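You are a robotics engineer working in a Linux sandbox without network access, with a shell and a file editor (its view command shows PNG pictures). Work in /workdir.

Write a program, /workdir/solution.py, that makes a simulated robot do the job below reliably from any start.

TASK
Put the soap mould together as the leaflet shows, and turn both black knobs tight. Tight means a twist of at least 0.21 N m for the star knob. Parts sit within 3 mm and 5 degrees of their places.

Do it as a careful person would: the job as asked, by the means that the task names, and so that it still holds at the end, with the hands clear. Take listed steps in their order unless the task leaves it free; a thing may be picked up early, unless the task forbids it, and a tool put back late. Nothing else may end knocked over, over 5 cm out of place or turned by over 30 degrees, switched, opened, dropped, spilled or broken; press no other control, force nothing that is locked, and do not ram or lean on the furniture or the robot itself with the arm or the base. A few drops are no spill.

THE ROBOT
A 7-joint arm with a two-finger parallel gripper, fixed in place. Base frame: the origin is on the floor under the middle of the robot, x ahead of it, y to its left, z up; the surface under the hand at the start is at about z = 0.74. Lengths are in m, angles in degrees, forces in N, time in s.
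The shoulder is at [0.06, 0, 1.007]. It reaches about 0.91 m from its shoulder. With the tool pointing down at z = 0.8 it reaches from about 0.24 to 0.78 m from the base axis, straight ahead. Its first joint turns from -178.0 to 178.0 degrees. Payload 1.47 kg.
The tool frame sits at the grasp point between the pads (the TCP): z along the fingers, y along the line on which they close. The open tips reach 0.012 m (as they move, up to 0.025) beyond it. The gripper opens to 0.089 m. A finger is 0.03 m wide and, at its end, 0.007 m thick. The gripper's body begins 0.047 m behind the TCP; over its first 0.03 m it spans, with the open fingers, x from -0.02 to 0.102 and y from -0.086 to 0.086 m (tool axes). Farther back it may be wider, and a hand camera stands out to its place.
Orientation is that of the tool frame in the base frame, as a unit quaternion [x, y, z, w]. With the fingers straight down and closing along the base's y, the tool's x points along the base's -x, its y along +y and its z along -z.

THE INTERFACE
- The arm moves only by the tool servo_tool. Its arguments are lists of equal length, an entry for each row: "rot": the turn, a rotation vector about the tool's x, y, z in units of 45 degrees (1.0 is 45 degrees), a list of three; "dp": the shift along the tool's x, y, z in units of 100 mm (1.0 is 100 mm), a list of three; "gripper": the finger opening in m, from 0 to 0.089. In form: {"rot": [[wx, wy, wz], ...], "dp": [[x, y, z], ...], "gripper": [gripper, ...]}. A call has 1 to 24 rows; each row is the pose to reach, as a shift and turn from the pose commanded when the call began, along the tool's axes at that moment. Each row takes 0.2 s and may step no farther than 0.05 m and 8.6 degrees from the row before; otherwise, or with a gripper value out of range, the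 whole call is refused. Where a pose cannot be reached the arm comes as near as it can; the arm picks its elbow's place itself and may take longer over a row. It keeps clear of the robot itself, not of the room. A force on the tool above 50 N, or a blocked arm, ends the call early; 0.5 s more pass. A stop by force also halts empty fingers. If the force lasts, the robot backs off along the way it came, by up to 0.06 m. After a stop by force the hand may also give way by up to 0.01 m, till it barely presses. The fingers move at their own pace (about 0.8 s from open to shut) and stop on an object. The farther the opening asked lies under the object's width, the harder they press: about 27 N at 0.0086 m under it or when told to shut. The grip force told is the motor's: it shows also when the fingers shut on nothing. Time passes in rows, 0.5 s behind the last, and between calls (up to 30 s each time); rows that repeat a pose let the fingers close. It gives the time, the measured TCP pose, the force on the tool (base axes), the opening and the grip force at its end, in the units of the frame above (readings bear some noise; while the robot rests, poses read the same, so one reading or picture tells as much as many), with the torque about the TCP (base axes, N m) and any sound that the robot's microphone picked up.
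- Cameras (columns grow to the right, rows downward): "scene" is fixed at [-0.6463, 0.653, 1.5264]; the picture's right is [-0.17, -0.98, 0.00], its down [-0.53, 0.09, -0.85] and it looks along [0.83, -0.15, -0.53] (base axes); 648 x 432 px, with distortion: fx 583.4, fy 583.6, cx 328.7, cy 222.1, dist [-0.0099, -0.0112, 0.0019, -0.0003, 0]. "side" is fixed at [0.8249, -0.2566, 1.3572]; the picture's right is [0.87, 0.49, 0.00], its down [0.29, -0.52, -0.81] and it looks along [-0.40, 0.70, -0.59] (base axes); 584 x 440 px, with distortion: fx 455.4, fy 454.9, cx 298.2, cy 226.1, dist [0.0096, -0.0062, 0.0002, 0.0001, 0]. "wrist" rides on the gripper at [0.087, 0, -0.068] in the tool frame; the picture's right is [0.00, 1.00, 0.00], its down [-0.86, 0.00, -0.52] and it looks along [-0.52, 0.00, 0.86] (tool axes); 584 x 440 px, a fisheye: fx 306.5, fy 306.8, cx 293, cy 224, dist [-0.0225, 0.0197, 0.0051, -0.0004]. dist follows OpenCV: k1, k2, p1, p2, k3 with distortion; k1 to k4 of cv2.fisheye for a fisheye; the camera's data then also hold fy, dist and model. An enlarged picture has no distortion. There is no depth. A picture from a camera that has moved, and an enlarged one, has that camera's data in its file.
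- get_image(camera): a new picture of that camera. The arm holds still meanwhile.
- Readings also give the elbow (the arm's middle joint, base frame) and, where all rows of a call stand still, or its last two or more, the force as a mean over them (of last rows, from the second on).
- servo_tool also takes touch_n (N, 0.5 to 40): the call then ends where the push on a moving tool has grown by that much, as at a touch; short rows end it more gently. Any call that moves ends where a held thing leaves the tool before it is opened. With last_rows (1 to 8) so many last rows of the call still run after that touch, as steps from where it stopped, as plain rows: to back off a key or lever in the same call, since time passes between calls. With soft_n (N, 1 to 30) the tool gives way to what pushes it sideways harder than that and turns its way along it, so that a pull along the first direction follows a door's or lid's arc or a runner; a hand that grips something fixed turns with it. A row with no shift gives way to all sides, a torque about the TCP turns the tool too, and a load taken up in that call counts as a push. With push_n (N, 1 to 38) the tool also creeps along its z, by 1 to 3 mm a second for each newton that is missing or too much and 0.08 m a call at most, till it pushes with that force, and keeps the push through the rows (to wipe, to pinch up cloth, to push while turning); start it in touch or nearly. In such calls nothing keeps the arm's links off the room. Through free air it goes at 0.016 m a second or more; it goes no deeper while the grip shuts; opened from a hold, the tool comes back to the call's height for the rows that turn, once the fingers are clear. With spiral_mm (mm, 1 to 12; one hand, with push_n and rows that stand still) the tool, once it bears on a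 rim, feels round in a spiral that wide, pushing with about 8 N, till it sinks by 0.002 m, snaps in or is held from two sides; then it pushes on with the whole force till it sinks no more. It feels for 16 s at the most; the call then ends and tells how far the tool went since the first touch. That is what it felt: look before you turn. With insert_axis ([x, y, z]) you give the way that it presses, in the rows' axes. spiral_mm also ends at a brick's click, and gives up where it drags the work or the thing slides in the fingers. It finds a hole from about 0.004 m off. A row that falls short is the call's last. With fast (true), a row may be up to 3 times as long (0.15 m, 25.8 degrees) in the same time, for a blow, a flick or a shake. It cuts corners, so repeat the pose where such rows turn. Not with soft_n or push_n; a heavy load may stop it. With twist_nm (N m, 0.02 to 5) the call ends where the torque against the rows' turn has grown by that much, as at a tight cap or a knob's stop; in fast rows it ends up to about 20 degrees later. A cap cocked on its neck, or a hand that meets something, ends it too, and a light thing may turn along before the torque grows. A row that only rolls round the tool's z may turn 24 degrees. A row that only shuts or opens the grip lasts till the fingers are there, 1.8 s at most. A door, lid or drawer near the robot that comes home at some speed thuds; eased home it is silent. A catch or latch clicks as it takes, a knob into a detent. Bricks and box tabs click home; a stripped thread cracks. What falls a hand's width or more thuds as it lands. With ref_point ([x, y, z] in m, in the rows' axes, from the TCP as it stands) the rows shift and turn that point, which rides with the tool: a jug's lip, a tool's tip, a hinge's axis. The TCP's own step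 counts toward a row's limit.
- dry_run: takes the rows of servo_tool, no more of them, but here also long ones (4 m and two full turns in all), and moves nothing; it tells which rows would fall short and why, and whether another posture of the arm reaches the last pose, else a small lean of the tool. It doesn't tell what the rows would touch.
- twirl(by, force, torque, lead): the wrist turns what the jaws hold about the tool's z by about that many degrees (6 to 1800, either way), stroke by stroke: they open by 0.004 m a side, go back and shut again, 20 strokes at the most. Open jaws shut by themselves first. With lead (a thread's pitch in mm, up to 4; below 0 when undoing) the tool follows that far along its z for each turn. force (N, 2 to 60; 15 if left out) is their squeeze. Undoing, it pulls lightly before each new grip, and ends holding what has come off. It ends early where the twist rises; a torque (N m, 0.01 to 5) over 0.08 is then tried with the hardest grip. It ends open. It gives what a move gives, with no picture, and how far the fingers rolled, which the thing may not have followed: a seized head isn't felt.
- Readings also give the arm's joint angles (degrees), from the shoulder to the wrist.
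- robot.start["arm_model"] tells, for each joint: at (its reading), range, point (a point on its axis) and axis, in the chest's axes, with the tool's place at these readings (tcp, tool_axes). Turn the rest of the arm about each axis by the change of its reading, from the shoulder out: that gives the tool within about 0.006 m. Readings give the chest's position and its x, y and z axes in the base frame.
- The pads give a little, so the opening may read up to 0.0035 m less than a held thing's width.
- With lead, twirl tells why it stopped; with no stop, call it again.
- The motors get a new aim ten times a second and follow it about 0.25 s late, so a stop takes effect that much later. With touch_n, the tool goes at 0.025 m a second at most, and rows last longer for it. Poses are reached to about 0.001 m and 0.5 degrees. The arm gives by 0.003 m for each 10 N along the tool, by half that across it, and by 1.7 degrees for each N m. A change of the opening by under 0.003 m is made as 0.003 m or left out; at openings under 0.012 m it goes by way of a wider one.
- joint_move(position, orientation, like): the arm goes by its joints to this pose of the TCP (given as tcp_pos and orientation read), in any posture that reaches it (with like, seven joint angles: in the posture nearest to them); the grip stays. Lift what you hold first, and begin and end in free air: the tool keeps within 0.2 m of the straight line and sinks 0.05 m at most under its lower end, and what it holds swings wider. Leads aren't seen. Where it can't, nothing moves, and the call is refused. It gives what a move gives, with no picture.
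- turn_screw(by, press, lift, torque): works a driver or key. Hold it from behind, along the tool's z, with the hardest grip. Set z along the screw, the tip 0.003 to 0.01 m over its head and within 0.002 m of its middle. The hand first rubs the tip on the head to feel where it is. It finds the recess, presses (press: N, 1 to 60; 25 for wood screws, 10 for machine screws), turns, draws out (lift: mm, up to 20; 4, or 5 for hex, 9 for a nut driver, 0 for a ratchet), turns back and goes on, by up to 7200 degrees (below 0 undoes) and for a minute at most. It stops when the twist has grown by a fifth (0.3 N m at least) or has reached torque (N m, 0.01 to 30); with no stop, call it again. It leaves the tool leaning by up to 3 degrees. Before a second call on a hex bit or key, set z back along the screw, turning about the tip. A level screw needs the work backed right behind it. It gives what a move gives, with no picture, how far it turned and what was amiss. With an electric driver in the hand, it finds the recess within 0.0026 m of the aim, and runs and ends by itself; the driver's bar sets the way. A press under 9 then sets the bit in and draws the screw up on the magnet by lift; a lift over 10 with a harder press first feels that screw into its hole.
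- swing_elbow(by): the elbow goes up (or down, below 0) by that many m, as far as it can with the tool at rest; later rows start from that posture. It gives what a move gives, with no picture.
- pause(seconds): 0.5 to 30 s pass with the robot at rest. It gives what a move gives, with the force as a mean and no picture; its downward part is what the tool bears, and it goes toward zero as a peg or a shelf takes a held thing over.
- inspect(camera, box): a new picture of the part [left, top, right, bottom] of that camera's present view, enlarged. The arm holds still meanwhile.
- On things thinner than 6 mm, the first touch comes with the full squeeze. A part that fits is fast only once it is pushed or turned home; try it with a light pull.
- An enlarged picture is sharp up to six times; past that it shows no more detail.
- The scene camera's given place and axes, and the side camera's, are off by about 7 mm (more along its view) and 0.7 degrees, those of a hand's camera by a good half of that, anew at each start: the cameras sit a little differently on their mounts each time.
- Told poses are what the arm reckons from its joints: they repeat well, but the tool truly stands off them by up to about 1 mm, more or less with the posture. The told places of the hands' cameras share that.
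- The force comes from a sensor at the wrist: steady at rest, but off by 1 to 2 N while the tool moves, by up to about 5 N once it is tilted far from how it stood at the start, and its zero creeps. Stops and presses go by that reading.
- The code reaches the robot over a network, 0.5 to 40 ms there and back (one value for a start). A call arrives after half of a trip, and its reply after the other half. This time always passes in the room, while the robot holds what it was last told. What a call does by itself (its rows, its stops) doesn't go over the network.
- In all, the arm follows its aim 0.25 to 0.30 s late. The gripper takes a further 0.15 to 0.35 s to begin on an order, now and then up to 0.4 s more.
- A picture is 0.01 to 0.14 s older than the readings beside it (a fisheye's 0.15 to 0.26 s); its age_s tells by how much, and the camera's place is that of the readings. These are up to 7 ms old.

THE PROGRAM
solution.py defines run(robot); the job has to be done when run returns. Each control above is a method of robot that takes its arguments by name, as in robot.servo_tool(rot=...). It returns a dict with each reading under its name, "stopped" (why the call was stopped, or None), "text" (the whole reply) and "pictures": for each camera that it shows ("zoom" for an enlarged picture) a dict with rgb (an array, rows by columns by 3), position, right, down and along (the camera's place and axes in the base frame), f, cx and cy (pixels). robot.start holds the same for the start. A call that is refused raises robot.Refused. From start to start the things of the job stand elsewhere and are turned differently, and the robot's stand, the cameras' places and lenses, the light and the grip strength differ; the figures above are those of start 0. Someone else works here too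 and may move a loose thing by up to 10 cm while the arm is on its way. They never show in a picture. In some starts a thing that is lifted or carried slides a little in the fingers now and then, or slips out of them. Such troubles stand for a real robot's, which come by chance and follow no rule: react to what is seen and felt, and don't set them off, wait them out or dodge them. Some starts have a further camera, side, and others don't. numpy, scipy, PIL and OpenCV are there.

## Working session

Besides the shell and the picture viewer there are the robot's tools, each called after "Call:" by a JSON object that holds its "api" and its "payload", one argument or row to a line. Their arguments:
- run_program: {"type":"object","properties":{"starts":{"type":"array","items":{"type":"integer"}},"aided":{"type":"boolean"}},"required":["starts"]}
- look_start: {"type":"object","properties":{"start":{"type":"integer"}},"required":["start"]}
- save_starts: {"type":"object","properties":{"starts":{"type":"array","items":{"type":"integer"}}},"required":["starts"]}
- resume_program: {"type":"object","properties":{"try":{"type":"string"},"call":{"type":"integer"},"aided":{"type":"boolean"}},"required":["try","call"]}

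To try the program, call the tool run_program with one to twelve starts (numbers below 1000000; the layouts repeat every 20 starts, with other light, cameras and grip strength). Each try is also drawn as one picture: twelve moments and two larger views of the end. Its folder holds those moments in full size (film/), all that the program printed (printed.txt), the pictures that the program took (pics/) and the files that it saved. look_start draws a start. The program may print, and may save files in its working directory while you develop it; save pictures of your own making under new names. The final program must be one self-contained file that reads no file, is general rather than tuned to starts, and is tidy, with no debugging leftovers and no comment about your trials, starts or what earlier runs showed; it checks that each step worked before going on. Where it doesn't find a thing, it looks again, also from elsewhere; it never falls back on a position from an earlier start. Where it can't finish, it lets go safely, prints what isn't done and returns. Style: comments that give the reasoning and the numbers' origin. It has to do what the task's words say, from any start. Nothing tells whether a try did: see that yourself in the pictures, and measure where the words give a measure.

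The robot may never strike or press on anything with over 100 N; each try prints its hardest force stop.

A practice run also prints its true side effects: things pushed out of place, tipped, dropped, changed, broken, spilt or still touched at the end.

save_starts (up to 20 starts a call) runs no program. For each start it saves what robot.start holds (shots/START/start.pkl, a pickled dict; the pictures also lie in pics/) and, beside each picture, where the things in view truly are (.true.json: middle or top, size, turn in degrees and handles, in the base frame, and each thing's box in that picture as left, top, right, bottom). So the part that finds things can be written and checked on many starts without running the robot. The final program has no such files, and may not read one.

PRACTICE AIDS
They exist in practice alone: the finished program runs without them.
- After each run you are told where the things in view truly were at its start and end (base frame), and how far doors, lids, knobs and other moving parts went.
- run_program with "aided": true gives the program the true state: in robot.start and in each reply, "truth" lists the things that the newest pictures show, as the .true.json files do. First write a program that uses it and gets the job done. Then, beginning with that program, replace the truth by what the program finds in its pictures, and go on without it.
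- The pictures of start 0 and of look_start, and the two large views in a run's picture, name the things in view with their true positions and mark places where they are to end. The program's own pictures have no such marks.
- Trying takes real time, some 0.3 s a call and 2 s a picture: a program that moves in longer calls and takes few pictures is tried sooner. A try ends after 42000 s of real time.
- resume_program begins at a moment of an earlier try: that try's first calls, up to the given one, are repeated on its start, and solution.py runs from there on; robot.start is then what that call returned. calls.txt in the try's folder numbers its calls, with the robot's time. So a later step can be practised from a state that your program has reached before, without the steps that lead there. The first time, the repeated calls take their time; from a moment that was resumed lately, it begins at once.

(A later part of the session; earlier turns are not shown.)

```bash
cd /workdir && cat build.sh && wc -l src/*.py && cat src/0_doc.py src/a_geom.py src/e_arm.py
```

```text
#!/bin/bash
# usage: build.sh [final]
cd /workdir
cat src/[0a-y]_*.py > solution.py
[ "$1" = final ] || cat dev/debug_tail.py $1 >> solution.py
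cd tmp && python3 -c "import runpy; runpy.run_path('/workdir/solution.py'); print('built ok')"
   11 src/0_doc.py
   72 src/a_geom.py
  259 src/b_shapes.py
  168 src/c_fit.py
   75 src/d_find.py
  218 src/e_arm.py
  130 src/f_mould.py
  129 src/g_search.py
  358 src/h_job.py
 1420 total
"""Put the soap mould together and screw both knobs tight.

The leaflet's order: two side boards into the plate's grooves, two end boards into their outer
slots, two dividers into their inner slots, the bar over both studs, and a knob on each stud.

Things are found by fitting their known edges to pictures from the hand's camera. The grooves leave
under 1 mm of play, so a held part and the mould are measured in one and the same picture just
before they meet, and the last of the way goes by touch. Each step is checked by feel and by sight,
and is begun again if its part was moved, slipped or did not go home.
"""

from collections import Counter
from contextlib import suppress

import cv2
import numpy as np
from scipy.optimize import least_squares
from scipy.spatial import Delaunay
from scipy.spatial.transform import Rotation

MM = 0.001
UP = np.array([0.0, 0.0, 1.0])


# ---------------------------------------------------------------- poses (4 x 4 matrices)

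def pose(position=(0, 0, 0), rotation=np.eye(3)):
    out = np.eye(4)
    out[:3, :3], out[:3, 3] = rotation, position
    return out


def turn(axis, degrees):
    return pose(rotation=Rotation.from_euler(axis, degrees, degrees=True).as_matrix())


def shift(x=0.0, y=0.0, z=0.0):
    return pose((x, y, z))


def inverse(a):
    return pose(-a[:3, :3].T @ a[:3, 3], a[:3, :3].T)


def apply(a, points):
    return np.asarray(points) @ a[:3, :3].T + a[:3, 3]


def from_vector(v):
    return pose(v[:3], Rotation.from_rotvec(v[3:]).as_matrix())


def to_vector(a):
    return np.r_[a[:3, 3], Rotation.from_matrix(a[:3, :3]).as_rotvec()]


def gap(a, b):
    """Distance (m) and angle (degrees) between two poses."""
    v = to_vector(inverse(a) @ b)
    return np.linalg.norm(v[:3]), np.degrees(np.linalg.norm(v[3:]))


def near(a, b, distance, angle):
    return bool(np.all(np.less(gap(a, b), (distance, angle))))


def wrap(degrees, period=360.0):
    return (degrees + period / 2) % period - period / 2


def heading(a):
    """Compass direction of a pose's x axis."""
    return np.degrees(np.arctan2(a[1, 0], a[0, 0]))


def tilt(a):
    return np.degrees(np.arccos(np.clip(a[2, 2], -1, 1)))


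def unit(v):
    return v / (np.linalg.norm(v, axis=-1, keepdims=True) + 1e-12)


# ---------------------------------------------------------------- the arm

SHOULDER_AT = np.array([0.06, 0.0, 1.007])
WIDE_OPEN = 0.089
CARRY_Z = TABLE + 0.185  # TCP height at which a held board clears the studs by 2 cm
CLEAR_Z = TABLE + 0.29   # and that at which the hand clears a board that stands on its end
FLIP = turn("x", 180)    # from a level frame to the tool pointing down


class GiveUp(Exception):
    """The job cannot be finished."""


class Retry(Exception):
    """An attempt went wrong in a way that another may mend."""


def hand_at(position, yaw, pitch=0.0, roll=0.0):
    """Fingers down, camera on the `yaw` side; a positive pitch raises the camera."""
    return pose(position) @ turn("ZYX", (yaw, -pitch, roll)) @ FLIP


def hand_angles(tool):
    return Rotation.from_matrix((tool @ FLIP)[:3, :3]).as_euler("ZYX", degrees=True) * (1, -1, 1)


def lean(tool):
    return 180 - tilt(tool)


def azimuth(point):
    return np.degrees(np.arctan2(point[1] - SHOULDER_AT[1], point[0] - SHOULDER_AT[0]))


def outward(point):
    return unit((point - SHOULDER_AT) * (1, 1, 0))


def wrist(tool):
    return apply(tool, (0, 0, -0.247))


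def wrist_turn(tool):
    """How far the last joint is turned from its middle, where the camera faces outward."""
    return wrap(heading(tool) - azimuth(wrist(tool)))


def stretch(tool):
    """Shoulder to sixth joint, which lies 0.076 m beside the tool's axis: 0.649 m at most by the arm's model."""
    arm = wrist(tool) - SHOULDER_AT
    along = arm @ tool[:3, 2]
    return np.hypot(along, np.linalg.norm(arm - along * tool[:3, 2]) - 0.076)


def raised(tool, height=CARRY_Z):
    return shift(z=max(0.0, height - tool[2, 3])) @ tool


def reachable(tool):
    """Whether the pose and the way down to it leave 2 cm of stretch and 35 degrees of wrist spare."""
    return max(stretch(tool), stretch(raised(tool))) < 0.63 and abs(wrist_turn(tool)) < 140


def within_reach(tool):
    """The pose, kept 0.24 m off the shoulder and drawn in toward it as far as it must be."""
    away = outward(tool[:3, 3])
    tool = pose(max(0.0, 0.24 - (tool[:3, 3] - SHOULDER_AT) @ away) * away) @ tool
    for _ in range(200):
        if stretch(tool) < 0.635:
            break
        tool = pose(-3 * MM * away) @ tool
    return tool


def blend(a, b, share):
    return a @ from_vector(share * to_vector(inverse(a) @ b))


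def line(a, b, step):
    """Rows from one pose to another; a row may turn by 8.6 degrees."""
    distance, angle = gap(a, b)
    count = int(max(distance / step, angle / 8)) + 1
    return [blend(a, b, (k + 1) / count) for k in range(count)]


class Arm:
    """Moves to poses in the base frame, and takes pictures with the hand's camera."""

    def __init__(self, robot):
        self.robot = robot
        self.read(robot.start)
        self.aim = self.tool
        self.asked = WIDE_OPEN
        self.held_width = None
        self.mount = np.eye(4)
        self.camera_in_tool = inverse(self.tool) @ Picture(robot.start["pictures"]["wrist"]).told

    def read(self, reply):
        self.reply = reply
        self.tool = pose(reply["tcp_pos"], Rotation.from_quat(reply["orientation"]).as_matrix())
        self.opening = reply["gripper_width"]
        self.torque = np.array(reply["ft_torque"])

    def follow(self, path, loaded=False, **options):
        """Go through the poses, a row each. False if something stopped the arm or it fell short.

        Rows count from the commanded pose, which isn't told, so it is tracked in `aim`. Poses are
        only reached to 1 mm, so a reading corrects it in part, and not at all under load.
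        """
        for first in range(0, len(path), 24):
            part = path[first:first + 24]
            rows = np.array([to_vector(inverse(self.aim) @ goal) for goal in part])
            self.read(self.robot.servo_tool(rot=(rows[:, 3:] / (np.pi / 4)).tolist(), dp=(10 * rows[:, :3]).tolist(),
                                            gripper=[float(self.asked)] * len(part), **options))
            short = self.reply["stopped"] or not near(part[-1], self.tool, (15 if loaded else 5) * MM, 2.5)
            self.aim = blend(part[-1], self.tool, 1 if short else 0 if loaded else 0.35)
            if self.held_width and self.opening < min(self.held_width - 2 * MM, 0.8 * self.held_width):
                self.held_width = None
                raise Retry("it slipped out of the fingers")
            if short:
                return False
        return True

    def move(self, goal, step=0.02, rest=0, **options):
        """Go straight to a pose by `step` a row, then stand still for `rest` rows (a picture needs two)."""
        return self.follow(line(self.aim, goal, step) + [goal] * rest, **options)

    def travel(self, goal):
        """Go up, over everything on the table and down to a pose in free air."""
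        if self.follow(self.route(goal)):
            return
        if not self.reply["stopped"]:
            self.raise_elbow()
            if self.follow(self.route(goal)):
                return
        raise Retry("the arm was held up on its way")

    def route(self, goal):
        # A hand that is pitched backward has its camera low, and is dealing with a board on its end.
        height = CLEAR_Z if min(self.aim[2, 0], goal[2, 0]) < -0.3 or lean(goal) > 50 else CARRY_Z
        start, end = raised(self.aim, height), raised(goal, height)
        first, last = hand_angles(start), hand_angles(end)
        # The last joint cannot pass 175 degrees, so it turns by way of its middle.
        joint = -self.reply["joint angles"][6]
        swing = (wrist_turn(end) - joint - wrap(wrist_turn(start) - joint)
                 + wrap(azimuth(wrist(end)) - azimuth(wrist(start))))
        last[0] = first[0] + swing + wrap(last[0] - first[0] - swing)
        count = int(max(gap(start, end)[0] / 0.035, np.abs(last - first).sum() / 7.5)) + 1
        path = [self.aim]
        for t in np.linspace(0, 1, count + 1):
            corner = hand_at(start[:3, 3] + t * (end - start)[:3, 3], *(first + t * (last - first)))
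            path += line(path[-1], within_reach(corner), 0.036)
        return path[1:] + line(path[-1], goal, 0.036) + [goal] * 2

    def raise_elbow(self):
        """Rise, and take up the posture with the elbow on top, from which the whole table is in reach."""
        angle = azimuth(self.tool[:3, 3])
        self.move(within_reach(raised(self.aim, CLEAR_Z)), 0.03)
        if self.tool[2, 3] < CLEAR_Z - 0.04:
            raise Retry("the arm cannot rise")
        goal = raised(hand_at(SHOULDER_AT + 0.4 * outward(self.tool[:3, 3]), angle), CLEAR_Z)
        self.read(self.robot.joint_move(position=goal[:3, 3].tolist(), like=[float(angle), -20, 0, 120, 0, 80, 0],
                                        orientation=Rotation.from_matrix(goal[:3, :3]).as_quat().tolist()))
        self.aim = self.tool

    def wiggle(self, press):
        """Aim `press` (m) lower, 2.5 N for each mm, and circle by up to 2 mm so that a caught edge slips in."""
        low = shift(z=self.tool[2, 3] - self.aim[2, 3] - press) @ self.aim
        path = [shift(radius * np.cos(k), radius * np.sin(k)) @ low @ turn("z", 0.5 * np.sin(1.7 * k))
                for k, radius in enumerate(np.linspace(MM, 2 * MM, 14))]
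        self.follow(path + [low], loaded=True)

    def set_opening(self, opening):
        self.asked = float(np.clip(opening, 0, WIDE_OPEN))
        self.follow([self.aim] * 3, loaded=True)

    def release(self, by=5 * MM):
        """Stop pressing, then open by so little that the fingers miss what stands beside them."""
        self.held_width = None
        self.move(self.tool, loaded=True)
        self.set_opening(self.opening + by)

    def picture(self, data):
        picture = Picture(data, self.mount)
        # The camera's axes are told ten times finer than the tool's quaternion.
        self.camera_in_tool = blend(self.camera_in_tool, inverse(self.tool) @ picture.told, 0.15)
        picture.tool = picture.told @ inverse(self.camera_in_tool)
        picture.hidden_by = [(hand_shape(self.opening), picture.tool)]
        return picture

    def look(self):
        return self.picture(self.robot.get_image(camera="wrist")["pictures"]["wrist"])

    def view(self, target, distance, side=0.0, pitch=22.0):
        """Go and look at a point, with the wrist turned by `side`.

        The fingers hide parts of the picture's lower half, so the point is put 12 degrees over its middle.
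        """
        if not self.held_width:
            self.asked = WIDE_OPEN
        tool = hand_at((0, 0, 0), azimuth(target) + side, pitch)
        spot = apply(tool @ self.camera_in_tool, (0, -0.2 * distance, distance))
        # Where the arm falls short, the picture is as good from there.
        if not self.follow(self.route(within_reach(raised(pose(target - spot) @ tool)))):
            self.raise_elbow()
        return self.look()

    def measure(self, picture, kind, guess, slack, others):
        """Fit a part near a guess in the present view; a knob is small and dark, so it is enlarged."""
        if kind is KNOB:
            pixels = picture.project(apply(guess, 1.3 * kind.shape.corners()))
            low = np.clip(pixels.min(axis=0) - 12, 0, picture.size - 40).astype(int)
            high = np.clip(pixels.max(axis=0) + 12, low + 40, picture.size).astype(int)
            reply = self.robot.inspect(camera="wrist", box=low.tolist() + high.tolist())
            picture = self.picture(reply["pictures"]["zoom"])
        return refit(picture, kind.shape, guess, slack, others)
```

```bash
cd /workdir && cat src/h_job.py
```

```text
# ---------------------------------------------------------------- grips (tool poses in a part's frame)

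CLASH = 5000  # the cost of a pose in which the hand meets something


def side_grips(kind, offset, depth, pitch):
    """Grips on a part's sides from above, the fingertips' middle `offset` toward the camera and `depth` down (mm)."""
    tips = hand_at((offset * MM, 0, kind.height / 2 - depth * MM), 0, pitch)
    return [turn("z", spin) @ tips @ shift(z=-tip_reach(kind.width)) for spin in range(0, 360, kind.symmetry)]


def fitting_grips(kind):
    """The grips with which a part can be put in; the hand pitches forward to reach a far one."""
    grips = []
    for pitch in range(0, 45, 5):
        # A deep grip leaves a board room to slide. Offsets toward the camera bring its end into view.
        offsets, depth = (8,), 30
        if kind is END:
            # One finger goes down between post and side board; a pitched hand must stay over the stud.
            offsets, depth = (21,), 15 if pitch else 28
        elif kind not in BOARDS:
            # The lower corners of the 30 mm wide fingertips stay 3 mm over the part's underside.
            offsets = (30, 60) if kind is BAR else (0,)
            depth = kind.height / MM - 3 - 15 * np.sin(np.radians(pitch))
        for offset in offsets:
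            grips += side_grips(kind, offset, depth, pitch)
    return grips


def edge_grips(kind, corner, pitch):
    """Grips across a board that lies on either face, the fingertips' back corner (mm along it) 1 mm off the ground."""
    tool = hand_at((corner * MM, 0, MM - kind.width / 2), 0, pitch) @ shift(0.015, 0, -tip_reach(kind.height))
    return [turn("x", face) @ turn("z", spin) @ tool for face in (90, -90) for spin in (0, 180)]


def righting_stages(kind):
    """How a flat board is stood up: for each stage its grips, and the hand's pitch as it sets the board down.

    It is carried to where the hand has room, swung onto its end, and from there, now that the fingers
    can get at its faces, swung upright. Each swing runs from one side of the vertical to the other,
    which keeps the wrist well over the table.
    """
    upper = 0.3 * kind.length / MM
    return [[(grip, 0) for corner in (-7, 35) for grip in edge_grips(kind, corner, 0)],
            [(grip, -45) for grip in edge_grips(kind, -59, 45)],
            [(grip, pitch) for offset, pitch in ((-upper, 45), (upper, -30))
             for grip in side_grips(kind, offset, 16, pitch)],
            [(grip, None) for grip in fitting_grips(kind)]]


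def grip_width(kind, grip):
    return kind.height if abs(grip[2, 1]) > 0.7 else kind.width


def edge_points(things):
    return np.vstack([apply(place, shape.rows[::2, 0]) for shape, place in things])


def pose_cost(tool, hand, obstacles):
    """How awkward a pose of the hand is. Fingers that point far outward straighten the wrist, which then flails."""
    if lean(tool) > 63 or not reachable(tool) or apply(tool, (0.105, 0, -0.047))[2] < TABLE + 0.03:
        return np.inf
    cost = 20 * lean(tool) + abs(wrist_turn(tool)) + 2000 * max(0.0, tool[:3, 2] @ outward(wrist(tool)) - 0.4)
    if hand.touches(tool, obstacles, 0.015):
        cost += CLASH if hand.touches(tool, obstacles, MM) else 20 * max(0.0, lean(tool) - 25)
    return cost


# ---------------------------------------------------------------- the job

KNOB_TORQUE = 0.32  # N m: half as much again as the 0.21 asked for, well over the sensor's noise
KNOB_LEAD = 1.25    # mm a turn, as for the studs' M8
ATTEMPTS = 10       # for each part


class Job:
    def __init__(self, robot):
        self.robot, self.arm = robot, Arm(robot)
        self.mould = Mould(self.arm)
        self.finder = Finder(self.arm, self.mould)
        self.tight = set()
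        self.failed_grips = []
        self.taken_at = self.taken_by = None  # the tool's pose at the last pick: in the room, and on the part

    # ------------------------------------------------------------ taking a part

    def way_round(self, step, grip):
        """The step's seat, turned whichever way suits the arm with this grip."""
        seats = [step.seat @ turn("z", spin) for spin in range(0, 360, step.kind.symmetry)]
        goals = [self.mould.place @ seat @ grip for seat in seats]
        return seats[np.argmin([1000 * (not reachable(goal)) + abs(wrist_turn(goal)) for goal in goals])]

    def grip_costs(self, kind, place, grips, obstacles):
        """What speaks against each grip on a part that rests there; one that has failed is avoided."""
        hand = hand_shape(grip_width(kind, grips[0]) + 0.012, whole=True)
        return np.array([pose_cost(place @ grip, hand, obstacles) + 3 * abs(grip[0, 3]) / MM * (kind is BAR)
                         + 500 * sum(near(place @ grip, failed, 0.012, 20) for failed in self.failed_grips)
                         for grip in grips])

    def choose_grip(self, step, place):
        """The handiest grip that reaches both the part and its seat."""
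        grips = fitting_grips(step.kind)
        costs = self.grip_costs(step.kind, place, grips, edge_points(self.mould.scenery()))
        goals = [self.mould.place @ self.way_round(step, grip) @ grip for grip in grips]
        costs += [abs(wrist_turn(goal)) if reachable(goal) else np.inf for goal in goals]
        if np.isinf(costs.min()):
            raise GiveUp(f"the {step.kind.name} is out of reach")
        return grips[np.argmin(costs)]

    def take(self, kind, place, slack, grip):
        """Grip a part and lift it a little; returns the grip as it came out."""
        arm, width = self.arm, grip_width(kind, grip)
        arm.asked = width + 0.024
        arm.travel(place @ grip @ shift(z=-0.06))
        # The part may be moved while the arm is on its way, so it is looked at twice from close by.
        for _ in range(2):
            found = arm.measure(arm.look(), kind, place, slack, self.mould.scenery())
            if found.share < LIKELY or not near(found.place, place, 0.02, 15) or self.mould.holds(kind, found.place):
                raise Retry("it is no longer where it was")
            place = found.place
            arm.asked = width + 0.012
            arm.move(place @ grip @ shift(z=-0.04), 0.012, rest=2)
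        if not arm.move(place @ grip, 4 * MM, touch_n=5) and gap(arm.tool, place @ grip)[0] > 2 * MM:
            self.failed_grips.append(place @ grip)
            if width > 0.02:
                self.drag_clear(kind, place, slack)
            raise Retry("the hand met something beside it")
        arm.set_opening(0)
        if abs(arm.opening - width) > 1.2 * MM + 0.07 * width:
            self.failed_grips.append(place @ grip)
            raise Retry("the fingers did not shut on it")
        arm.held_width, self.taken_at, self.taken_by = arm.opening, arm.aim, grip
        # No part weighs much over 1 N.
        if not arm.move(shift(z=0.025) @ arm.aim, 5 * MM, rest=2, touch_n=7):
            raise Retry("it is caught on something")
        return self.held(kind, grip, arm.look())

    def held(self, kind, grip, picture):
        """The grip as it is now: the part may have slid down or turned between the pads since it was `grip`.

        A board is seen edge on, so fits that built on each other would creep: the one that starts from
        the grip as it was taken is preferred. Where white on white shows too few edges, `grip` stands.
        """
        axes, scenery = np.abs(grip[:3, :3]), self.mould.scenery()
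        slack = np.r_[axes @ (0.7 if kind is KNOB else 2.5, 0.7, 4), axes @ (0.3, 3, 0.5)]
        found = self.arm.measure(picture, kind, picture.tool @ inverse(self.taken_by), slack, scenery)
        if not near(grip, self.taken_by, 2 * MM, 1.5):
            slid = self.arm.measure(picture, kind, picture.tool @ inverse(grip), slack, scenery)
            found = slid if slid.share > found.share + 0.02 else found
        seen = inverse(found.place) @ picture.tool
        return seen if found.share > (0.75 if near(seen, grip, 2 * MM, 1.5) else 0.5) else grip

    # ------------------------------------------------------------ parts that lie badly

    def drag(self, top, way, distance):
        """Put the shut fingertips on a point of a part's top with about 5 N, and slide it along."""
        arm = self.arm
        # The hand's narrow back faces what the part is drawn away from, if the wrist turns that far.
        yaw = np.degrees(np.arctan2(way[1], way[0]))
        tools = [hand_at(top, yaw + spin, pitch) @ shift(z=-tip_reach(0)) for pitch in (0, 20) for spin in (0, 180)]
        for tool in list(filter(reachable, tools))[:1]:
            arm.asked = 0.0
            arm.travel(shift(z=0.04) @ tool)
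            arm.move(shift(z=-4 * MM) @ tool, 3 * MM, loaded=True, touch_n=3)
            arm.move(shift(z=-2 * MM) @ arm.tool, loaded=True)
            arm.move(pose(distance * way) @ arm.aim, 3 * MM, loaded=True, touch_n=8)
            arm.move(shift(z=0.03) @ arm.tool)

    def drag_clear(self, kind, place, slack):
        """A finger stands on something beside a low part: slide the part 15 mm away from that."""
        arm = self.arm
        blocked, before = arm.aim, arm.torque
        arm.move(blocked @ shift(z=2.5 * MM), rest=2, loaded=True)
        # Held up at the finger on its +y side, the tool is twisted about its -x.
        away = np.copysign(1, (arm.torque - before) @ blocked[:3, 0]) * unit(blocked[:3, 1] * (1, 1, 0))
        arm.move(blocked @ shift(z=-0.04), rest=2)
        found = arm.measure(arm.look(), kind, place, slack, self.mould.scenery())
        if found.share > LIKELY and near(found.place, place, 5 * MM, 180):
            self.drag(place[:3, 3] + kind.size.min() / 2 * UP, away, 0.015)

    def set_down(self, kind, grip, target):
        """Put the held board down by touch, on a tray or the table; returns where it came to rest."""
        arm = self.arm
        arm.travel(shift(z=0.035) @ target @ grip)
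        grip = self.held(kind, grip, arm.look())
        arm.move(shift(z=0.022) @ target @ grip, rest=1)
        if arm.move(shift(z=-TRAY_FLOOR - 7 * MM) @ target @ grip, 1.5 * MM, loaded=True, touch_n=3):
            raise Retry("nothing was felt under it")
        place = arm.tool @ inverse(grip)
        arm.release(0.012)
        arm.move(arm.aim @ shift(z=-0.05), 0.01)
        return place

    def stand_up(self, kind, place):
        """Stand a fallen board upright, beginning at the last stage that the hand has room for; returns its pose."""
        survey, stages = Survey(self.finder, kind, place), righting_stages(kind)
        obstacles = edge_points(survey.things)

        def costs(moves, at):
            return self.grip_costs(kind, at, [grip for grip, _ in moves], obstacles)

        possible = [stage for stage in range(3) if costs(stages[stage], place).min() < CLASH]
        if not possible:
            for way in np.outer((0.03, -0.03, 0.06, -0.06, 0.09, -0.09), unit(place[:3, 0] * (1, 1, 0))):
                if costs(stages[0], pose(way) @ place).min() < CLASH:
                    self.drag(place[:3, 3] + kind.width / 2 * UP, unit(way), np.linalg.norm(way) + 0.01)
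                    raise Retry("it lay too close to other parts")
            raise GiveUp(f"the fingers cannot get at a fallen {kind.name}")
        for stage in range(possible[-1], 3):
            grip, pitch = move = stages[stage][np.argmin(costs(stages[stage], place))]
            rest = kind.resting(hand_at((0, 0, 0), 0, pitch) @ inverse(grip), TABLE + TRAY_FLOOR)
            # A spot has to suit this grip and the next. Flat, the board may lie on clips or a rim.
            options = [(costs([move], at)[0] + costs(stages[stage + 1], at).min() + 3000 * (1 - bare)
                        + 500 * gap(at, place)[0], at) for at, bare in survey.places(kind, rest, 0.999 if stage else 0.7)]
            cost, target = min(options, key=lambda option: option[0], default=(np.inf, None))
            if cost > CLASH:
                raise GiveUp(f"there is no room to stand a fallen {kind.name} up")
            place = self.set_down(kind, self.take(kind, place, FALLEN, grip), target)
        return place

    # ------------------------------------------------------------ putting it in

    def hover(self, step, seat, grip):
        """Line the held part up just over the mould, by pictures that show both; returns its grip."""
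        arm, mould, enough = self.arm, self.mould, LIKELY
        for _ in range(6):
            picture = arm.look()
            grip = self.held(step.kind, grip, picture)
            if not mould.track(picture, [(step.kind.shape, picture.tool @ inverse(grip))], enough):
                mould.seek()
                enough = FAINT
                arm.travel(raised(mould.place @ seat @ grip))
                continue
            goal = shift(z=step.entry + 6 * MM) @ mould.place @ seat @ grip
            if near(picture.tool, goal, 3 * MM, 1.5):
                arm.move(shift(z=-3 * MM) @ goal, rest=1)
                return grip
            arm.move(goal, 0.012, rest=2)
        raise Retry("it could not be lined up")

    def lower(self, goal, leeway):
        """Lower the held part to the goal, wiggling it where it catches. True if it got there.

        Its height in the fingers is known to about 2 mm; once wiggled, it may stay short by `leeway`.
        """
        arm = self.arm
        stride = np.clip((arm.aim[2, 3] - goal[2, 3]) / 6, 1.5 * MM, 2.7 * MM)
        for press, force in ((0, 5), (2.5 * MM, 8), (5 * MM, 12)):
            if press:
                arm.wiggle(press)
            arm.move(shift(z=-3 * MM) @ goal, stride, loaded=True, touch_n=force)
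            if arm.tool[2, 3] - goal[2, 3] < (leeway if press else 2 * MM):
                return True
        return False

    def insert(self, step, grip):
        arm, mould = self.arm, self.mould
        seat, thread = self.way_round(step, grip), THREAD if step.kind is KNOB else 0
        arm.travel(raised(mould.place @ seat @ grip))
        for _ in range(3):
            grip = self.hover(step, seat, grip)
            goal = mould.place @ seat @ grip
            if self.lower(shift(z=thread) @ goal, min((step.entry - thread) / 2, 8 * MM)):
                arm.release(0.01 if step.kind is KNOB else 5 * MM)
                return
            arm.move(shift(z=step.entry + 0.012) @ goal, 6 * MM, rest=2)
        raise Retry("it would not go in")

    def tighten(self, step):
        """Take the knob afresh, upright and centred on its stud, and screw it down till the torque is felt."""
        arm = self.arm
        tips = apply(self.mould.place @ step.seat, (0, 0, THREAD - 5 * MM))
        if np.linalg.norm(arm.tool[:3, 3] - tips) > 0.04:
            arm.asked = KNOB.width + 0.01
            arm.travel(hand_at(tips + 0.05 * UP, azimuth(tips)))
        arm.move(hand_at(tips, heading(arm.tool)) @ shift(z=-tip_reach(KNOB.width)), 3 * MM, touch_n=5)
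        # Six turns bring it home, and a call makes about three.
        for _ in range(5):
            arm.read(self.robot.twirl(by=1800, force=20, torque=KNOB_TORQUE, lead=KNOB_LEAD))
            arm.aim, arm.asked = arm.tool, arm.opening
            if arm.reply["stopped"]:
                break
        if "torque asked for" not in (arm.reply["stopped"] or ""):
            raise Retry("it did not come tight")
        self.tight.add(step)

    def attempt(self, step, lost_at):
        arm, kind = self.arm, step.kind
        place, slack = self.finder.search(kind, lost_at)
        if kind in BOARDS and tilt(place) > 50:
            place = self.stand_up(kind, place)
        x, y, z = (inverse(self.mould.place @ step.seat) @ place)[:3, 3]
        if not (kind is KNOB and np.hypot(x, y) < 3 * MM and z < THREAD + 3 * MM):
            self.insert(step, self.take(kind, place, slack, self.choose_grip(step, place)))
        if kind is KNOB:
            self.tighten(step)
        arm.move(shift(z=0.045) @ arm.aim, 8 * MM)
        arm.asked = 0.06
        arm.move(shift(z=0.04) @ arm.aim, rest=2)
        self.mould.check([other for other in self.mould.parts if other.kind is kind and other is not step] + [step])
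        if not self.is_done(step):
            raise Retry("it does not sit in its place")

    def withdraw(self):
        """Set what is still held back where it came from, open a little and draw the fingers off."""
        arm = self.arm
        if arm.held_width:
            with suppress(Retry):
                if not near(arm.aim, self.taken_at, 0.03, 5):
                    arm.travel(shift(z=0.045) @ self.taken_at)
                self.lower(self.taken_at, 0.015)
        if arm.asked == 0:
            arm.release()
        arm.move(within_reach(arm.aim @ shift(z=-0.04)), 8 * MM, rest=2)

    def is_done(self, step):
        return step in self.mould.parts and (step.kind is not KNOB or step in self.tight)

    def left_to_do(self):
        return [step for step in STEPS if not self.is_done(step)]

    def assemble(self):
        arm, mould = self.arm, self.mould
        arm.raise_elbow()
        for _ in range(3):
            mould.seek()
            if mould.calibrate_camera():
                break
        else:
            raise GiveUp("the views of the plate do not agree")
        failures, lost_at = Counter(), {}
        while self.left_to_do():
            step = self.left_to_do()[0]
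            if failures[step] == ATTEMPTS:
                raise GiveUp(f"the {step.kind.name} failed {ATTEMPTS} times")
            try:
                self.attempt(step, lost_at.get(step.kind))
            except (Retry, self.robot.Refused) as trouble:
                print(f"Trouble with the {step.kind.name}: {trouble}.")
                failures[step] += 1
                by_mould = np.linalg.norm((arm.tool - mould.place)[:2, 3]) < 0.22
                self.withdraw()
                lost_at[step.kind] = np.r_[arm.tool[:2, 3], TABLE + PLATE_TOP]
                # Near the mould, a part may have dropped into its seat, or knocked another out of it.
                if by_mould:
                    mould.check([other for other in STEPS if other in mould.parts or other is step][-3:])


def run(robot):
    job = Job(robot)
    try:
        job.assemble()
        print("The mould is together and both knobs are tight.")
    except (GiveUp, Retry, robot.Refused) as reason:
        with suppress(robot.Refused):
            job.withdraw()
            job.arm.move(raised(job.arm.aim))
        print(f"Stopped, as {reason}. Not done: " + ", ".join(step.kind.name for step in job.left_to_do()) + ".")
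```

```bash
cd /workdir && cat src/b_shapes.py src/c_fit.py
```

```text
# ---------------------------------------------------------------- shapes

EDGE_FLOOR = 2.0    # grey levels per pixel: just over what the cameras' grain gives
EDGE_STEP = 3 * MM  # spacing of the points along a shape's edges


class Shape:
    """Edge points to fit (each with the normals of its two faces) and boxes that block the view."""

    def __init__(self):
        self.rows = np.zeros((0, 4, 3))
        self.boxes = np.zeros((0, 2, 3))
        self.rods = []

    def add_edge(self, a, b, normal_a, normal_b, step=EDGE_STEP):
        a, b = np.array(a, float), np.array(b, float)
        length = np.linalg.norm(b - a)
        # Short edges alone fix a long part lengthwise, so they get denser points.
        count = max(1, int(length / step), min(6, int(length / MM)))
        rows = [[a + (b - a) * (k + 1) / (count + 1), unit(b - a), normal_a, normal_b] for k in range(count)]
        self.rows = np.concatenate([self.rows, rows])

    def add_rim(self, corners, normal):
        """The closed rim of a hole or groove in a face."""
        for a, b in zip(corners, np.roll(corners, -1, 0)):
            self.add_edge(a, b, normal, normal)

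    def add_prism(self, corners, depth, creases=True):
        """A polygon, counter-clockwise about `depth`, swept along `depth`."""
        corners, depth = np.array(corners, float), np.array(depth, float)
        following = np.roll(corners, -1, 0)
        walls = unit(np.cross(following - corners, depth))
        for a, b, wall, last_wall in zip(corners, following, walls, np.roll(walls, 1, 0)):
            self.add_edge(a, b, wall, -unit(depth))
            self.add_edge(a + depth, b + depth, wall, unit(depth))
            if creases and np.cross(last_wall, wall) @ depth > 0:
                self.add_edge(a, a + depth, wall, last_wall)

    def add_box(self, low, high):
        self.boxes = np.concatenate([self.boxes, [[np.minimum(low, high), np.maximum(low, high)]]])

    def add_rod(self, x, radius, bottom, top):
        self.rods.append((x, radius, bottom, top))
        self.add_box((x - 0.75 * radius, -0.7 * radius, bottom), (x + 0.75 * radius, 0.7 * radius, top))

    def add_shape(self, other, place):
        """Take in another shape, which may be turned by right angles only."""
        rows = other.rows @ place[:3, :3].T
        rows[:, 0] += place[:3, 3]
        self.rows = np.concatenate([self.rows, rows])
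        for low, high in apply(place, other.boxes):
            self.add_box(low, high)

    def edges_seen_from(self, eye):
        """Points and tangents of the edges that face the eye, with the rods' outlines."""
        view = unit(eye - self.rows[:, 0])
        facing = np.einsum("nkj,nj->nk", self.rows[:, 2:], view).max(axis=1) > 0.03
        points, tangents = [self.rows[facing, 0]], [self.rows[facing, 1]]
        for x, radius, bottom, top in self.rods:
            away = (eye - (x, 0, 0)) * (1, 1, 0)
            lean = radius / np.linalg.norm(away)
            if lean < 0.5:
                heights = np.arange(bottom + MM, top, EDGE_STEP / 2)[:, None] * UP
                for side in (-1, 1):
                    outward = lean * unit(away) + side * np.sqrt(1 - lean**2) * np.cross(UP, unit(away))
                    points.append(heights + (x, 0, 0) + radius * outward)
                    tangents.append(np.tile(UP, (len(heights), 1)))
        return np.vstack(points), np.vstack(tangents)

    def hides(self, place, points, eye, margin):
        """Which points the shape, grown by `margin`, hides from the eye (slab test)."""
        back = inverse(place)
        eye = apply(back, eye)
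        rays = (apply(back, points) - eye + 1e-12)[:, None]
        low, high = (self.boxes[:, 0] - margin - eye) / rays, (self.boxes[:, 1] + margin - eye) / rays
        enter, leave = np.minimum(low, high).max(axis=2), np.maximum(low, high).min(axis=2)
        return np.any((enter < leave) & (enter < 1) & (leave > 0), axis=1)

    def touches(self, place, points, margin):
        low, high = self.boxes[:, 0] - margin, self.boxes[:, 1] + margin
        points = apply(inverse(place), points)
        points = points[np.all((points > low.min(axis=0)) & (points < high.max(axis=0)), axis=1), None]
        return bool(np.all((points > low) & (points < high), axis=2).any())

    def corners(self):
        low, high = self.boxes[:, 0].min(axis=0), self.boxes[:, 1].max(axis=0)
        return np.array([[x, y, z] for x in (low[0], high[0]) for y in (low[1], high[1])
                         for z in (low[2], high[2])])


def rectangle(length, width, z, y=0.0):
    return np.array([[i * length / 2, y + j * width / 2, z] for i, j in ((-1, -1), (1, -1), (1, 1), (-1, 1))])


def circle(radius, z, x=0.0, count=20):
    angles = np.arange(count) * 2 * np.pi / count
    radius = radius / np.cos(np.pi / count)
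    return np.column_stack([x + radius * np.cos(angles), radius * np.sin(angles), np.full(count, z)])


# The kit's sizes, measured on close-up pictures of its parts.
TABLE = 0.74
TRAY_FLOOR = 5 * MM               # over the table
PLATE_TOP = 17.5 * MM             # over the table; the plate's own origin lies in its top face
GROOVE_Y, GROOVE_DEPTH = 45 * MM, 6 * MM
STUD_X, SHOULDER, STUD_TOP = 112 * MM, 55.3 * MM, 82 * MM
END_X, DIVIDER_X = 83.3 * MM, 27.7 * MM
THREAD = 7.7 * MM                 # how far over the bar a knob sits before it is turned
SLOT_DEPTH, CHAMFER = 28.3 * MM, 2 * MM


def plate_shape():
    shape = Shape()
    shape.add_rim(rectangle(0.25, 0.15, 0), UP)
    shape.add_box((-0.125, -0.075, -PLATE_TOP), (0.125, 0.075, 0))
    for side in (-1, 1):
        shape.add_rim(rectangle(202.2 * MM, 11.9 * MM, 0, side * GROOVE_Y), UP)
        shape.add_rod(side * STUD_X, 7.9 * MM, 0, SHOULDER)
        shape.add_rod(side * STUD_X, 4 * MM, SHOULDER, STUD_TOP - MM)
        shape.add_rim(circle(7.9 * MM, SHOULDER, side * STUD_X), UP)
        shape.add_rim(circle(2.95 * MM, STUD_TOP, side * STUD_X, 12), UP)
    return shape


def board_shape(size, slots, opens):
    """A board along x with chamfered slots (middle, width) that open upward (1) or downward (-1)."""
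    x, y, z = np.array(size) / 2
    corners, walls = [(-x, -z), (x, -z), (x, z)], [x]
    for middle, width in sorted(slots + [(-m, w) for m, w in slots], reverse=True):
        a, b = middle + width / 2, middle - width / 2
        corners += [(a + CHAMFER, z), (a, z - CHAMFER), (a, z - SLOT_DEPTH),
                    (b, z - SLOT_DEPTH), (b, z - CHAMFER), (b - CHAMFER, z)]
        walls += [a, b]
    shape = Shape()
    shape.add_prism([(opens * u, y, opens * w) for u, w in corners + [(-x, z)]], (0, -2 * y, 0))
    shape.add_box((-x, -y, -opens * z), (x, y, opens * (z - SLOT_DEPTH)))
    for a, b in zip(walls[::2], walls[1::2] + [-x]):
        shape.add_box((a, -y, -opens * z), (b, y, opens * (z - CHAMFER)))
        shape.add_box((a - CHAMFER, -y, -opens * z), (b + CHAMFER, y, opens * z))
    return shape


def bar_shape(size):
    shape = Shape()
    shape.add_prism(rectangle(size[0], size[1], -size[2] / 2), size[2] * UP)
    shape.add_box(-size / 2, size / 2)
    for side in (-1, 1):
        for face in (-1, 1):
            shape.add_rim(circle(4.75 * MM, face * size[2] / 2, side * STUD_X), face * UP)
    return shape


def knob_shape(size):
    """Six lobes, two of them on the x axis, so that the pads each meet two lobes along y."""
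    angles = np.radians(np.arange(0, 360, 6.0))
    rays = np.column_stack([np.cos(angles), np.sin(angles), 0 * angles])
    lobes = 1.2 * MM * np.cos(6 * angles)[:, None]
    top = size[2] / 2
    shape = Shape()
    shape.add_rim(rays * (14.35 * MM + lobes) + top * UP, UP)
    shape.add_rim(circle(4.3 * MM, top, count=40), UP)
    shape.add_box((-14 * MM, -8 * MM, -top), (14 * MM, 8 * MM, top - MM))
    shape.add_box((-8 * MM, -14 * MM, -top), (8 * MM, 14 * MM, top - MM))
    return shape


def tip_reach(opening):
    """How far the fingertips stand out past the TCP: they swing on 55 mm links, from 12 to 25 mm."""
    return np.sqrt(0.055**2 - (opening / 2 - 0.009) ** 2) - 0.03


def hand_shape(opening, whole=False):
    """Fingertips (7 mm thick), fingers (14 mm), links and body, or also camera and wrist, in the tool frame."""
    shape, tip, pad = Shape(), tip_reach(opening), opening / 2
    for side in (-1, 1):
        shape.add_box((-0.015, side * pad, tip), (0.015, side * (pad + 0.007), tip - 0.008))
        shape.add_box((-0.015, side * pad, tip - 0.008), (0.015, side * (pad + 0.014), tip - 0.042))
        shape.add_box((-0.012, side * (pad + 0.002), tip - 0.042), (0.012, side * (pad + 0.052), -0.07))
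    shape.add_box((-0.02, -0.055, -0.047), (0.02, 0.055, -0.15))
    if whole:
        shape.add_box((0.02, -0.025, -0.047), (0.105, 0.025, -0.15))
        shape.add_box((-0.045, -0.055, -0.08), (0.045, 0.055, -0.3))
    return shape


# ---------------------------------------------------------------- colours and kinds of thing

def ramp(value, none, full):
    return np.clip((value - none) / (full - none), 0, 1)


# Each test takes log(red / green), log(blue / green) and the brightness, all relative to the
# table's grey in the same picture, which takes out exposure and colour cast.
def is_white(red, blue, light):
    return ramp(np.hypot(red, blue), 0.28, 0.14) * ramp(light, 0.62, 0.85)


def is_dark(red, blue, light):
    return ramp(np.hypot(red, blue) * light, 0.16, 0.1) * ramp(light, 0.85, 0.68)


def is_teal(red, blue, light):
    return ramp(red, -0.15, -0.3) * ramp(blue, 0.3, 0.2)


def is_yellow(red, blue, light):
    return ramp(red, -0.02, 0.05) * ramp(blue, -0.4, -0.6)


def is_wood(red, blue, light):
    return ramp(red, 0.02, 0.08) * ramp(blue, -0.1, -0.2) * ramp(blue, -1.2, -0.8)


def any_colour(red, blue, light):
    return np.ones_like(light)


class Kind:
    def __init__(self, name, size_mm, make_shape, colour, symmetry=180):
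        self.name, self.colour, self.symmetry = name, colour, symmetry
        self.size = np.array(size_mm) * MM
        self.length, self.width, self.height = self.size
        self.shape = make_shape(self.size)

    def half_extent(self, place):
        return np.abs(place[:3, :3]) @ self.size / 2

    def resting(self, turned, level):
        """The thing, turned like that, with its underside at this height."""
        return pose((0, 0, level + self.half_extent(turned)[2]), turned[:3, :3])


CROSS_SLOTS = [(GROOVE_Y, 11.5 * MM)]
SIDE_SLOTS = [(END_X, 11.4 * MM), (DIVIDER_X, 6.1 * MM)]
PLATE = Kind("plate", (250, 150, 0), lambda size: plate_shape(), is_white)
SIDE = Kind("side board", (200, 10.2, 60.6), lambda size: board_shape(size, SIDE_SLOTS, 1), is_white)
END = Kind("end board", (130, 10, 55), lambda size: board_shape(size, CROSS_SLOTS, -1), is_teal)
DIVIDER = Kind("divider", (130, 5, 55), lambda size: board_shape(size, CROSS_SLOTS, -1), is_yellow)
BAR = Kind("clamp bar", (250, 28, 14), bar_shape, is_wood)
KNOB = Kind("knob", (33, 32, 18), knob_shape, is_dark, symmetry=60)
BOARDS = (SIDE, END, DIVIDER)


class Step:
    """A part, its seat on the plate, and how far over that seat it first meets the mould."""

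    def __init__(self, kind, x, y, bottom, yaw, entry):
        self.kind, self.entry = kind, entry
        self.seat = shift(x, y, bottom + kind.height / 2) @ turn("z", yaw)


BAR_TOP = SHOULDER + BAR.height
STEPS = ([Step(SIDE, 0, side * GROOVE_Y, -GROOVE_DEPTH, 0, GROOVE_DEPTH) for side in (-1, 1)]
         + [Step(END, side * END_X, 0, 0, 90, END.height) for side in (-1, 1)]
         + [Step(DIVIDER, side * DIVIDER_X, 0, 0, 90, DIVIDER.height) for side in (-1, 1)]
         + [Step(BAR, 0, 0, SHOULDER, 0, STUD_TOP - SHOULDER)]
         + [Step(KNOB, side * STUD_X, 0, BAR_TOP, 0, STUD_TOP - BAR_TOP) for side in (-1, 1)])


# ---------------------------------------------------------------- pictures

class Picture:
    """A picture with its camera; `mount` corrects the camera's told pose."""

    def __init__(self, data, mount=np.eye(4)):
        axes = np.column_stack([data["right"], data["down"], data["along"]])
        self.told = pose(data["position"], Rotation.from_matrix(axes).as_matrix())
        self.camera = self.told @ mount
        self.rgb = np.ascontiguousarray(data["rgb"], dtype=np.uint8)
        self.size = np.array(self.rgb.shape[1::-1])
        self.focal = np.array([data["f"], data.get("fy", data["f"])], float)
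        # The told centre counts from the picture's corner, OpenCV from the first pixel's middle.
        self.centre = np.array([data["cx"], data["cy"]]) - 0.5
        self.lens, self.dist = data.get("model"), data.get("dist")
        self.smooth = cv2.GaussianBlur(self.rgb.astype(np.float32), (0, 0), 0.8)
        self.hidden_by = []
        # The brighter third of any picture here is table, plate and paper: its grey.
        colours = self.smooth[::4, ::4].reshape(-1, 3)
        order = np.argsort(colours.min(axis=1))
        self.grey = np.median(colours[order[int(0.7 * len(order)):]], axis=0) + 1

    def project(self, points):
        x, y, z = np.moveaxis(apply(inverse(self.camera), points), -1, 0)
        k = self.dist
        if self.lens == "fisheye":
            r = np.hypot(x, y) + 1e-12
            t = np.minimum(np.arctan2(r, z), 1.5)
            scale = t * (1 + k[0] * t**2 + k[1] * t**4 + k[2] * t**6 + k[3] * t**8) / r
            a, b = x * scale, y * scale
        else:
            z = np.maximum(z, 1e-3)
            a, b = x / z, y / z
            if k is not None:
                a, b = np.clip(a, -1.2, 1.2), np.clip(b, -1.2, 1.2)
                q = a * a + b * b
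                scale = 1 + k[0] * q + k[1] * q**2 + k[4] * q**3
                a, b = (a * scale + 2 * k[2] * a * b + k[3] * (q + 2 * a * a),
                        b * scale + 2 * k[3] * a * b + k[2] * (q + 2 * b * b))
        return np.stack([a, b], -1) * self.focal + self.centre

    def inside(self, pixels, margin=2):
        return np.all((pixels >= margin) & (pixels <= self.size - 1 - margin), axis=-1)

    def shows(self, points, others=(), margin=1.5 * MM):
        """Which points lie in the picture with neither the hand nor `others` before them."""
        seen = self.inside(self.project(points), 4)
        for shape, place in list(others) + self.hidden_by:
            seen &= ~shape.hides(place, points, self.camera[:3, 3], margin)
        return seen

    def likeness(self, colours, test):
        red, green, blue = np.moveaxis(colours / self.grey + 0.03, -1, 0)
        return test(np.log(red / green), np.log(blue / green), green)


def sample(image, pixels):
    """Bilinear values of an image at a grid (rows, columns, 2) of pixels."""
    pixels = np.clip(pixels, -1e4, 1e4).astype(np.float32)
    return cv2.remap(image, pixels, None, cv2.INTER_LINEAR, borderMode=cv2.BORDER_REPLICATE)


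# ---------------------------------------------------------------- fitting a shape to its edges

class EdgeMatch:
    """The picture's edges within `reach` (m) across each visible edge point of a shape."""

    def __init__(self, picture, shape, place, others, reach):
        eye = picture.camera[:3, 3]
        points, tangents = shape.edges_seen_from(apply(inverse(place), eye))
        world = apply(place, points)
        seen = picture.shows(world, others) & ~shape.hides(place, world, eye, -0.4 * MM)
        self.picture, self.points = picture, points[seen]
        self.count = int(seen.sum())
        if not self.count:
            return
        world = world[seen]
        self.lengthwise = np.abs(tangents[seen, 0]) > 0.7
        self.pixels = picture.project(world)
        ahead = picture.project(apply(place, self.points + 0.1 * MM * tangents[seen]))
        along = unit(ahead - self.pixels)
        self.normals = along[:, ::-1] * (1, -1)
        self.scale = picture.focal[0] / np.linalg.norm(world - eye, axis=1)
        limit = np.clip(reach * self.scale, 2.5, 60)
        steps = np.arange(-np.ceil(limit.max()) - 2, np.ceil(limit.max()) + 3)
        lines = self.pixels[:, None] + steps[:, None] * self.normals[:, None]
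        # Averaging along the edge takes the grain out.
        profile = np.mean([sample(picture.smooth, lines + k * along[:, None]) for k in (-2, 0, 2)], 0)
        self.blown_out = profile[:, np.abs(steps) <= 1].min(axis=(1, 2)) > 243
        slope = np.linalg.norm(profile[:, 2:] - profile[:, :-2], axis=2) / 2
        before, middle, after = slope[:, :-2], slope[:, 1:-1], slope[:, 2:]
        peak = (middle > before) & (middle >= after) & (middle > EDGE_FLOOR)
        peak &= np.abs(steps[2:-2]) <= limit[:, None]
        at = steps[2:-2] + 0.5 * (before - after) / np.minimum(before - 2 * middle + after, -1e-6)
        strength = np.where(peak, middle, 0)
        best = np.argsort(-strength, axis=1)[:, :5]
        self.found = np.take_along_axis(np.where(peak, at, 1e3), best, 1)
        strength = np.take_along_axis(strength, best, 1)
        self.trust = strength / (strength + 2 * EDGE_FLOOR)

    def offsets(self, place):
        """How far (px) each edge point has gone along its normal when the shape is at `place`."""
        moved = self.picture.project(apply(place, self.points)) - self.pixels
        return np.sum(moved * self.normals, axis=1)

    def residuals(self, place, spread):
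        """Distance (px) to the likeliest edge, its weight, and the tolerance used (px)."""
        width = np.maximum(spread * self.scale, 0.7)
        misses = self.found - self.offsets(place)[:, None]
        weights = self.trust * np.exp(-0.5 * (misses / width[:, None]) ** 2)
        rows, best = np.arange(self.count), np.argmax(weights, axis=1)
        return misses[rows, best], weights[rows, best], width


class Fit:
    """A fitted pose, the share of its visible edge points that lie on an edge, and their number."""

    def __init__(self, place, share, count):
        self.place, self.share, self.count = place, share, count


def fit(picture, shape, guess, slack, reach, others=()):
    """Robust Gauss-Newton fit of a shape's edges, from a search of `reach` (m) down to 1 mm.

    `slack` is how far the pose is expected to lie from the guess: mm along and degrees about the
    shape's own axes. It keeps what the picture cannot show where it was.
    """
    stiffness = np.diag(1 / np.r_[np.array(slack[:3]) * MM, np.radians(slack[3:])] ** 2)
    nudges = [from_vector(v) for v in np.eye(6) * 1e-5]
    place = guess
    for span in [reach / 2**k for k in range(8) if reach / 2**k > 1.2 * MM] + [1.2 * MM]:
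        match = EdgeMatch(picture, shape, place, others, span)
        if not match.count:
            return Fit(guess, 0.0, 0)
        slopes = np.column_stack([match.offsets(place @ nudge) for nudge in nudges]) / 1e-5
        for spread in span * np.array([0.7, 0.5, 0.4, 0.3, 0.25, 0.2]):
            miss, weight, width = match.residuals(place, spread)
            # Neighbouring points err alike, so they count as an eighth of a reading each.
            weighted = slopes * (weight / width**2 / 8)[:, None]
            strayed = to_vector(inverse(guess) @ place)
            step = np.linalg.solve(weighted.T @ slopes + stiffness, weighted.T @ miss - stiffness @ strayed)
            place = place @ from_vector(step)
    miss, _, width = match.residuals(place, 0.3 * MM)
    hits = np.abs(miss) < 1.5 * width
    # Where the picture is pure white, a missing edge says little.
    votes = np.where(match.blown_out & ~hits, 0.25, 1)
    # Long edges match wherever a part is slid along them, so the few cross edges count as much.
    share = np.mean([hits[group].sum() / (votes[group].sum() + 1) for group in (match.lengthwise, ~match.lengthwise)])
    return Fit(place, float(share), match.count)


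def refit(picture, shape, guess, slack, others=()):
    """A fit near a guess. If it is poor, fits begun up to three slacks away may replace it, twice over."""
    best = fit(picture, shape, guess, slack, 3 * MM, others)
    steps = np.diag(np.r_[np.array(slack[:3]) * MM, np.radians(slack[3:])])[np.array(slack) >= 2]
    for _ in range(2):
        if best.share > 0.85 or not len(steps):
            break
        rivals = [fit(picture, shape, guess @ from_vector(size * step), slack, 6 * MM, others)
                  for size in (1.5, -1.5, 3, -3) for step in steps]
        rival = max(rivals, key=lambda f: f.share * (f.count > 0.7 * best.count))
        # A jump has to be clearly better, or a shadow's edge could draw the fit away.
        if rival.share * (rival.count > 0.7 * best.count) < best.share + 0.07:
            break
        best, guess = rival, rival.place
    return best
```

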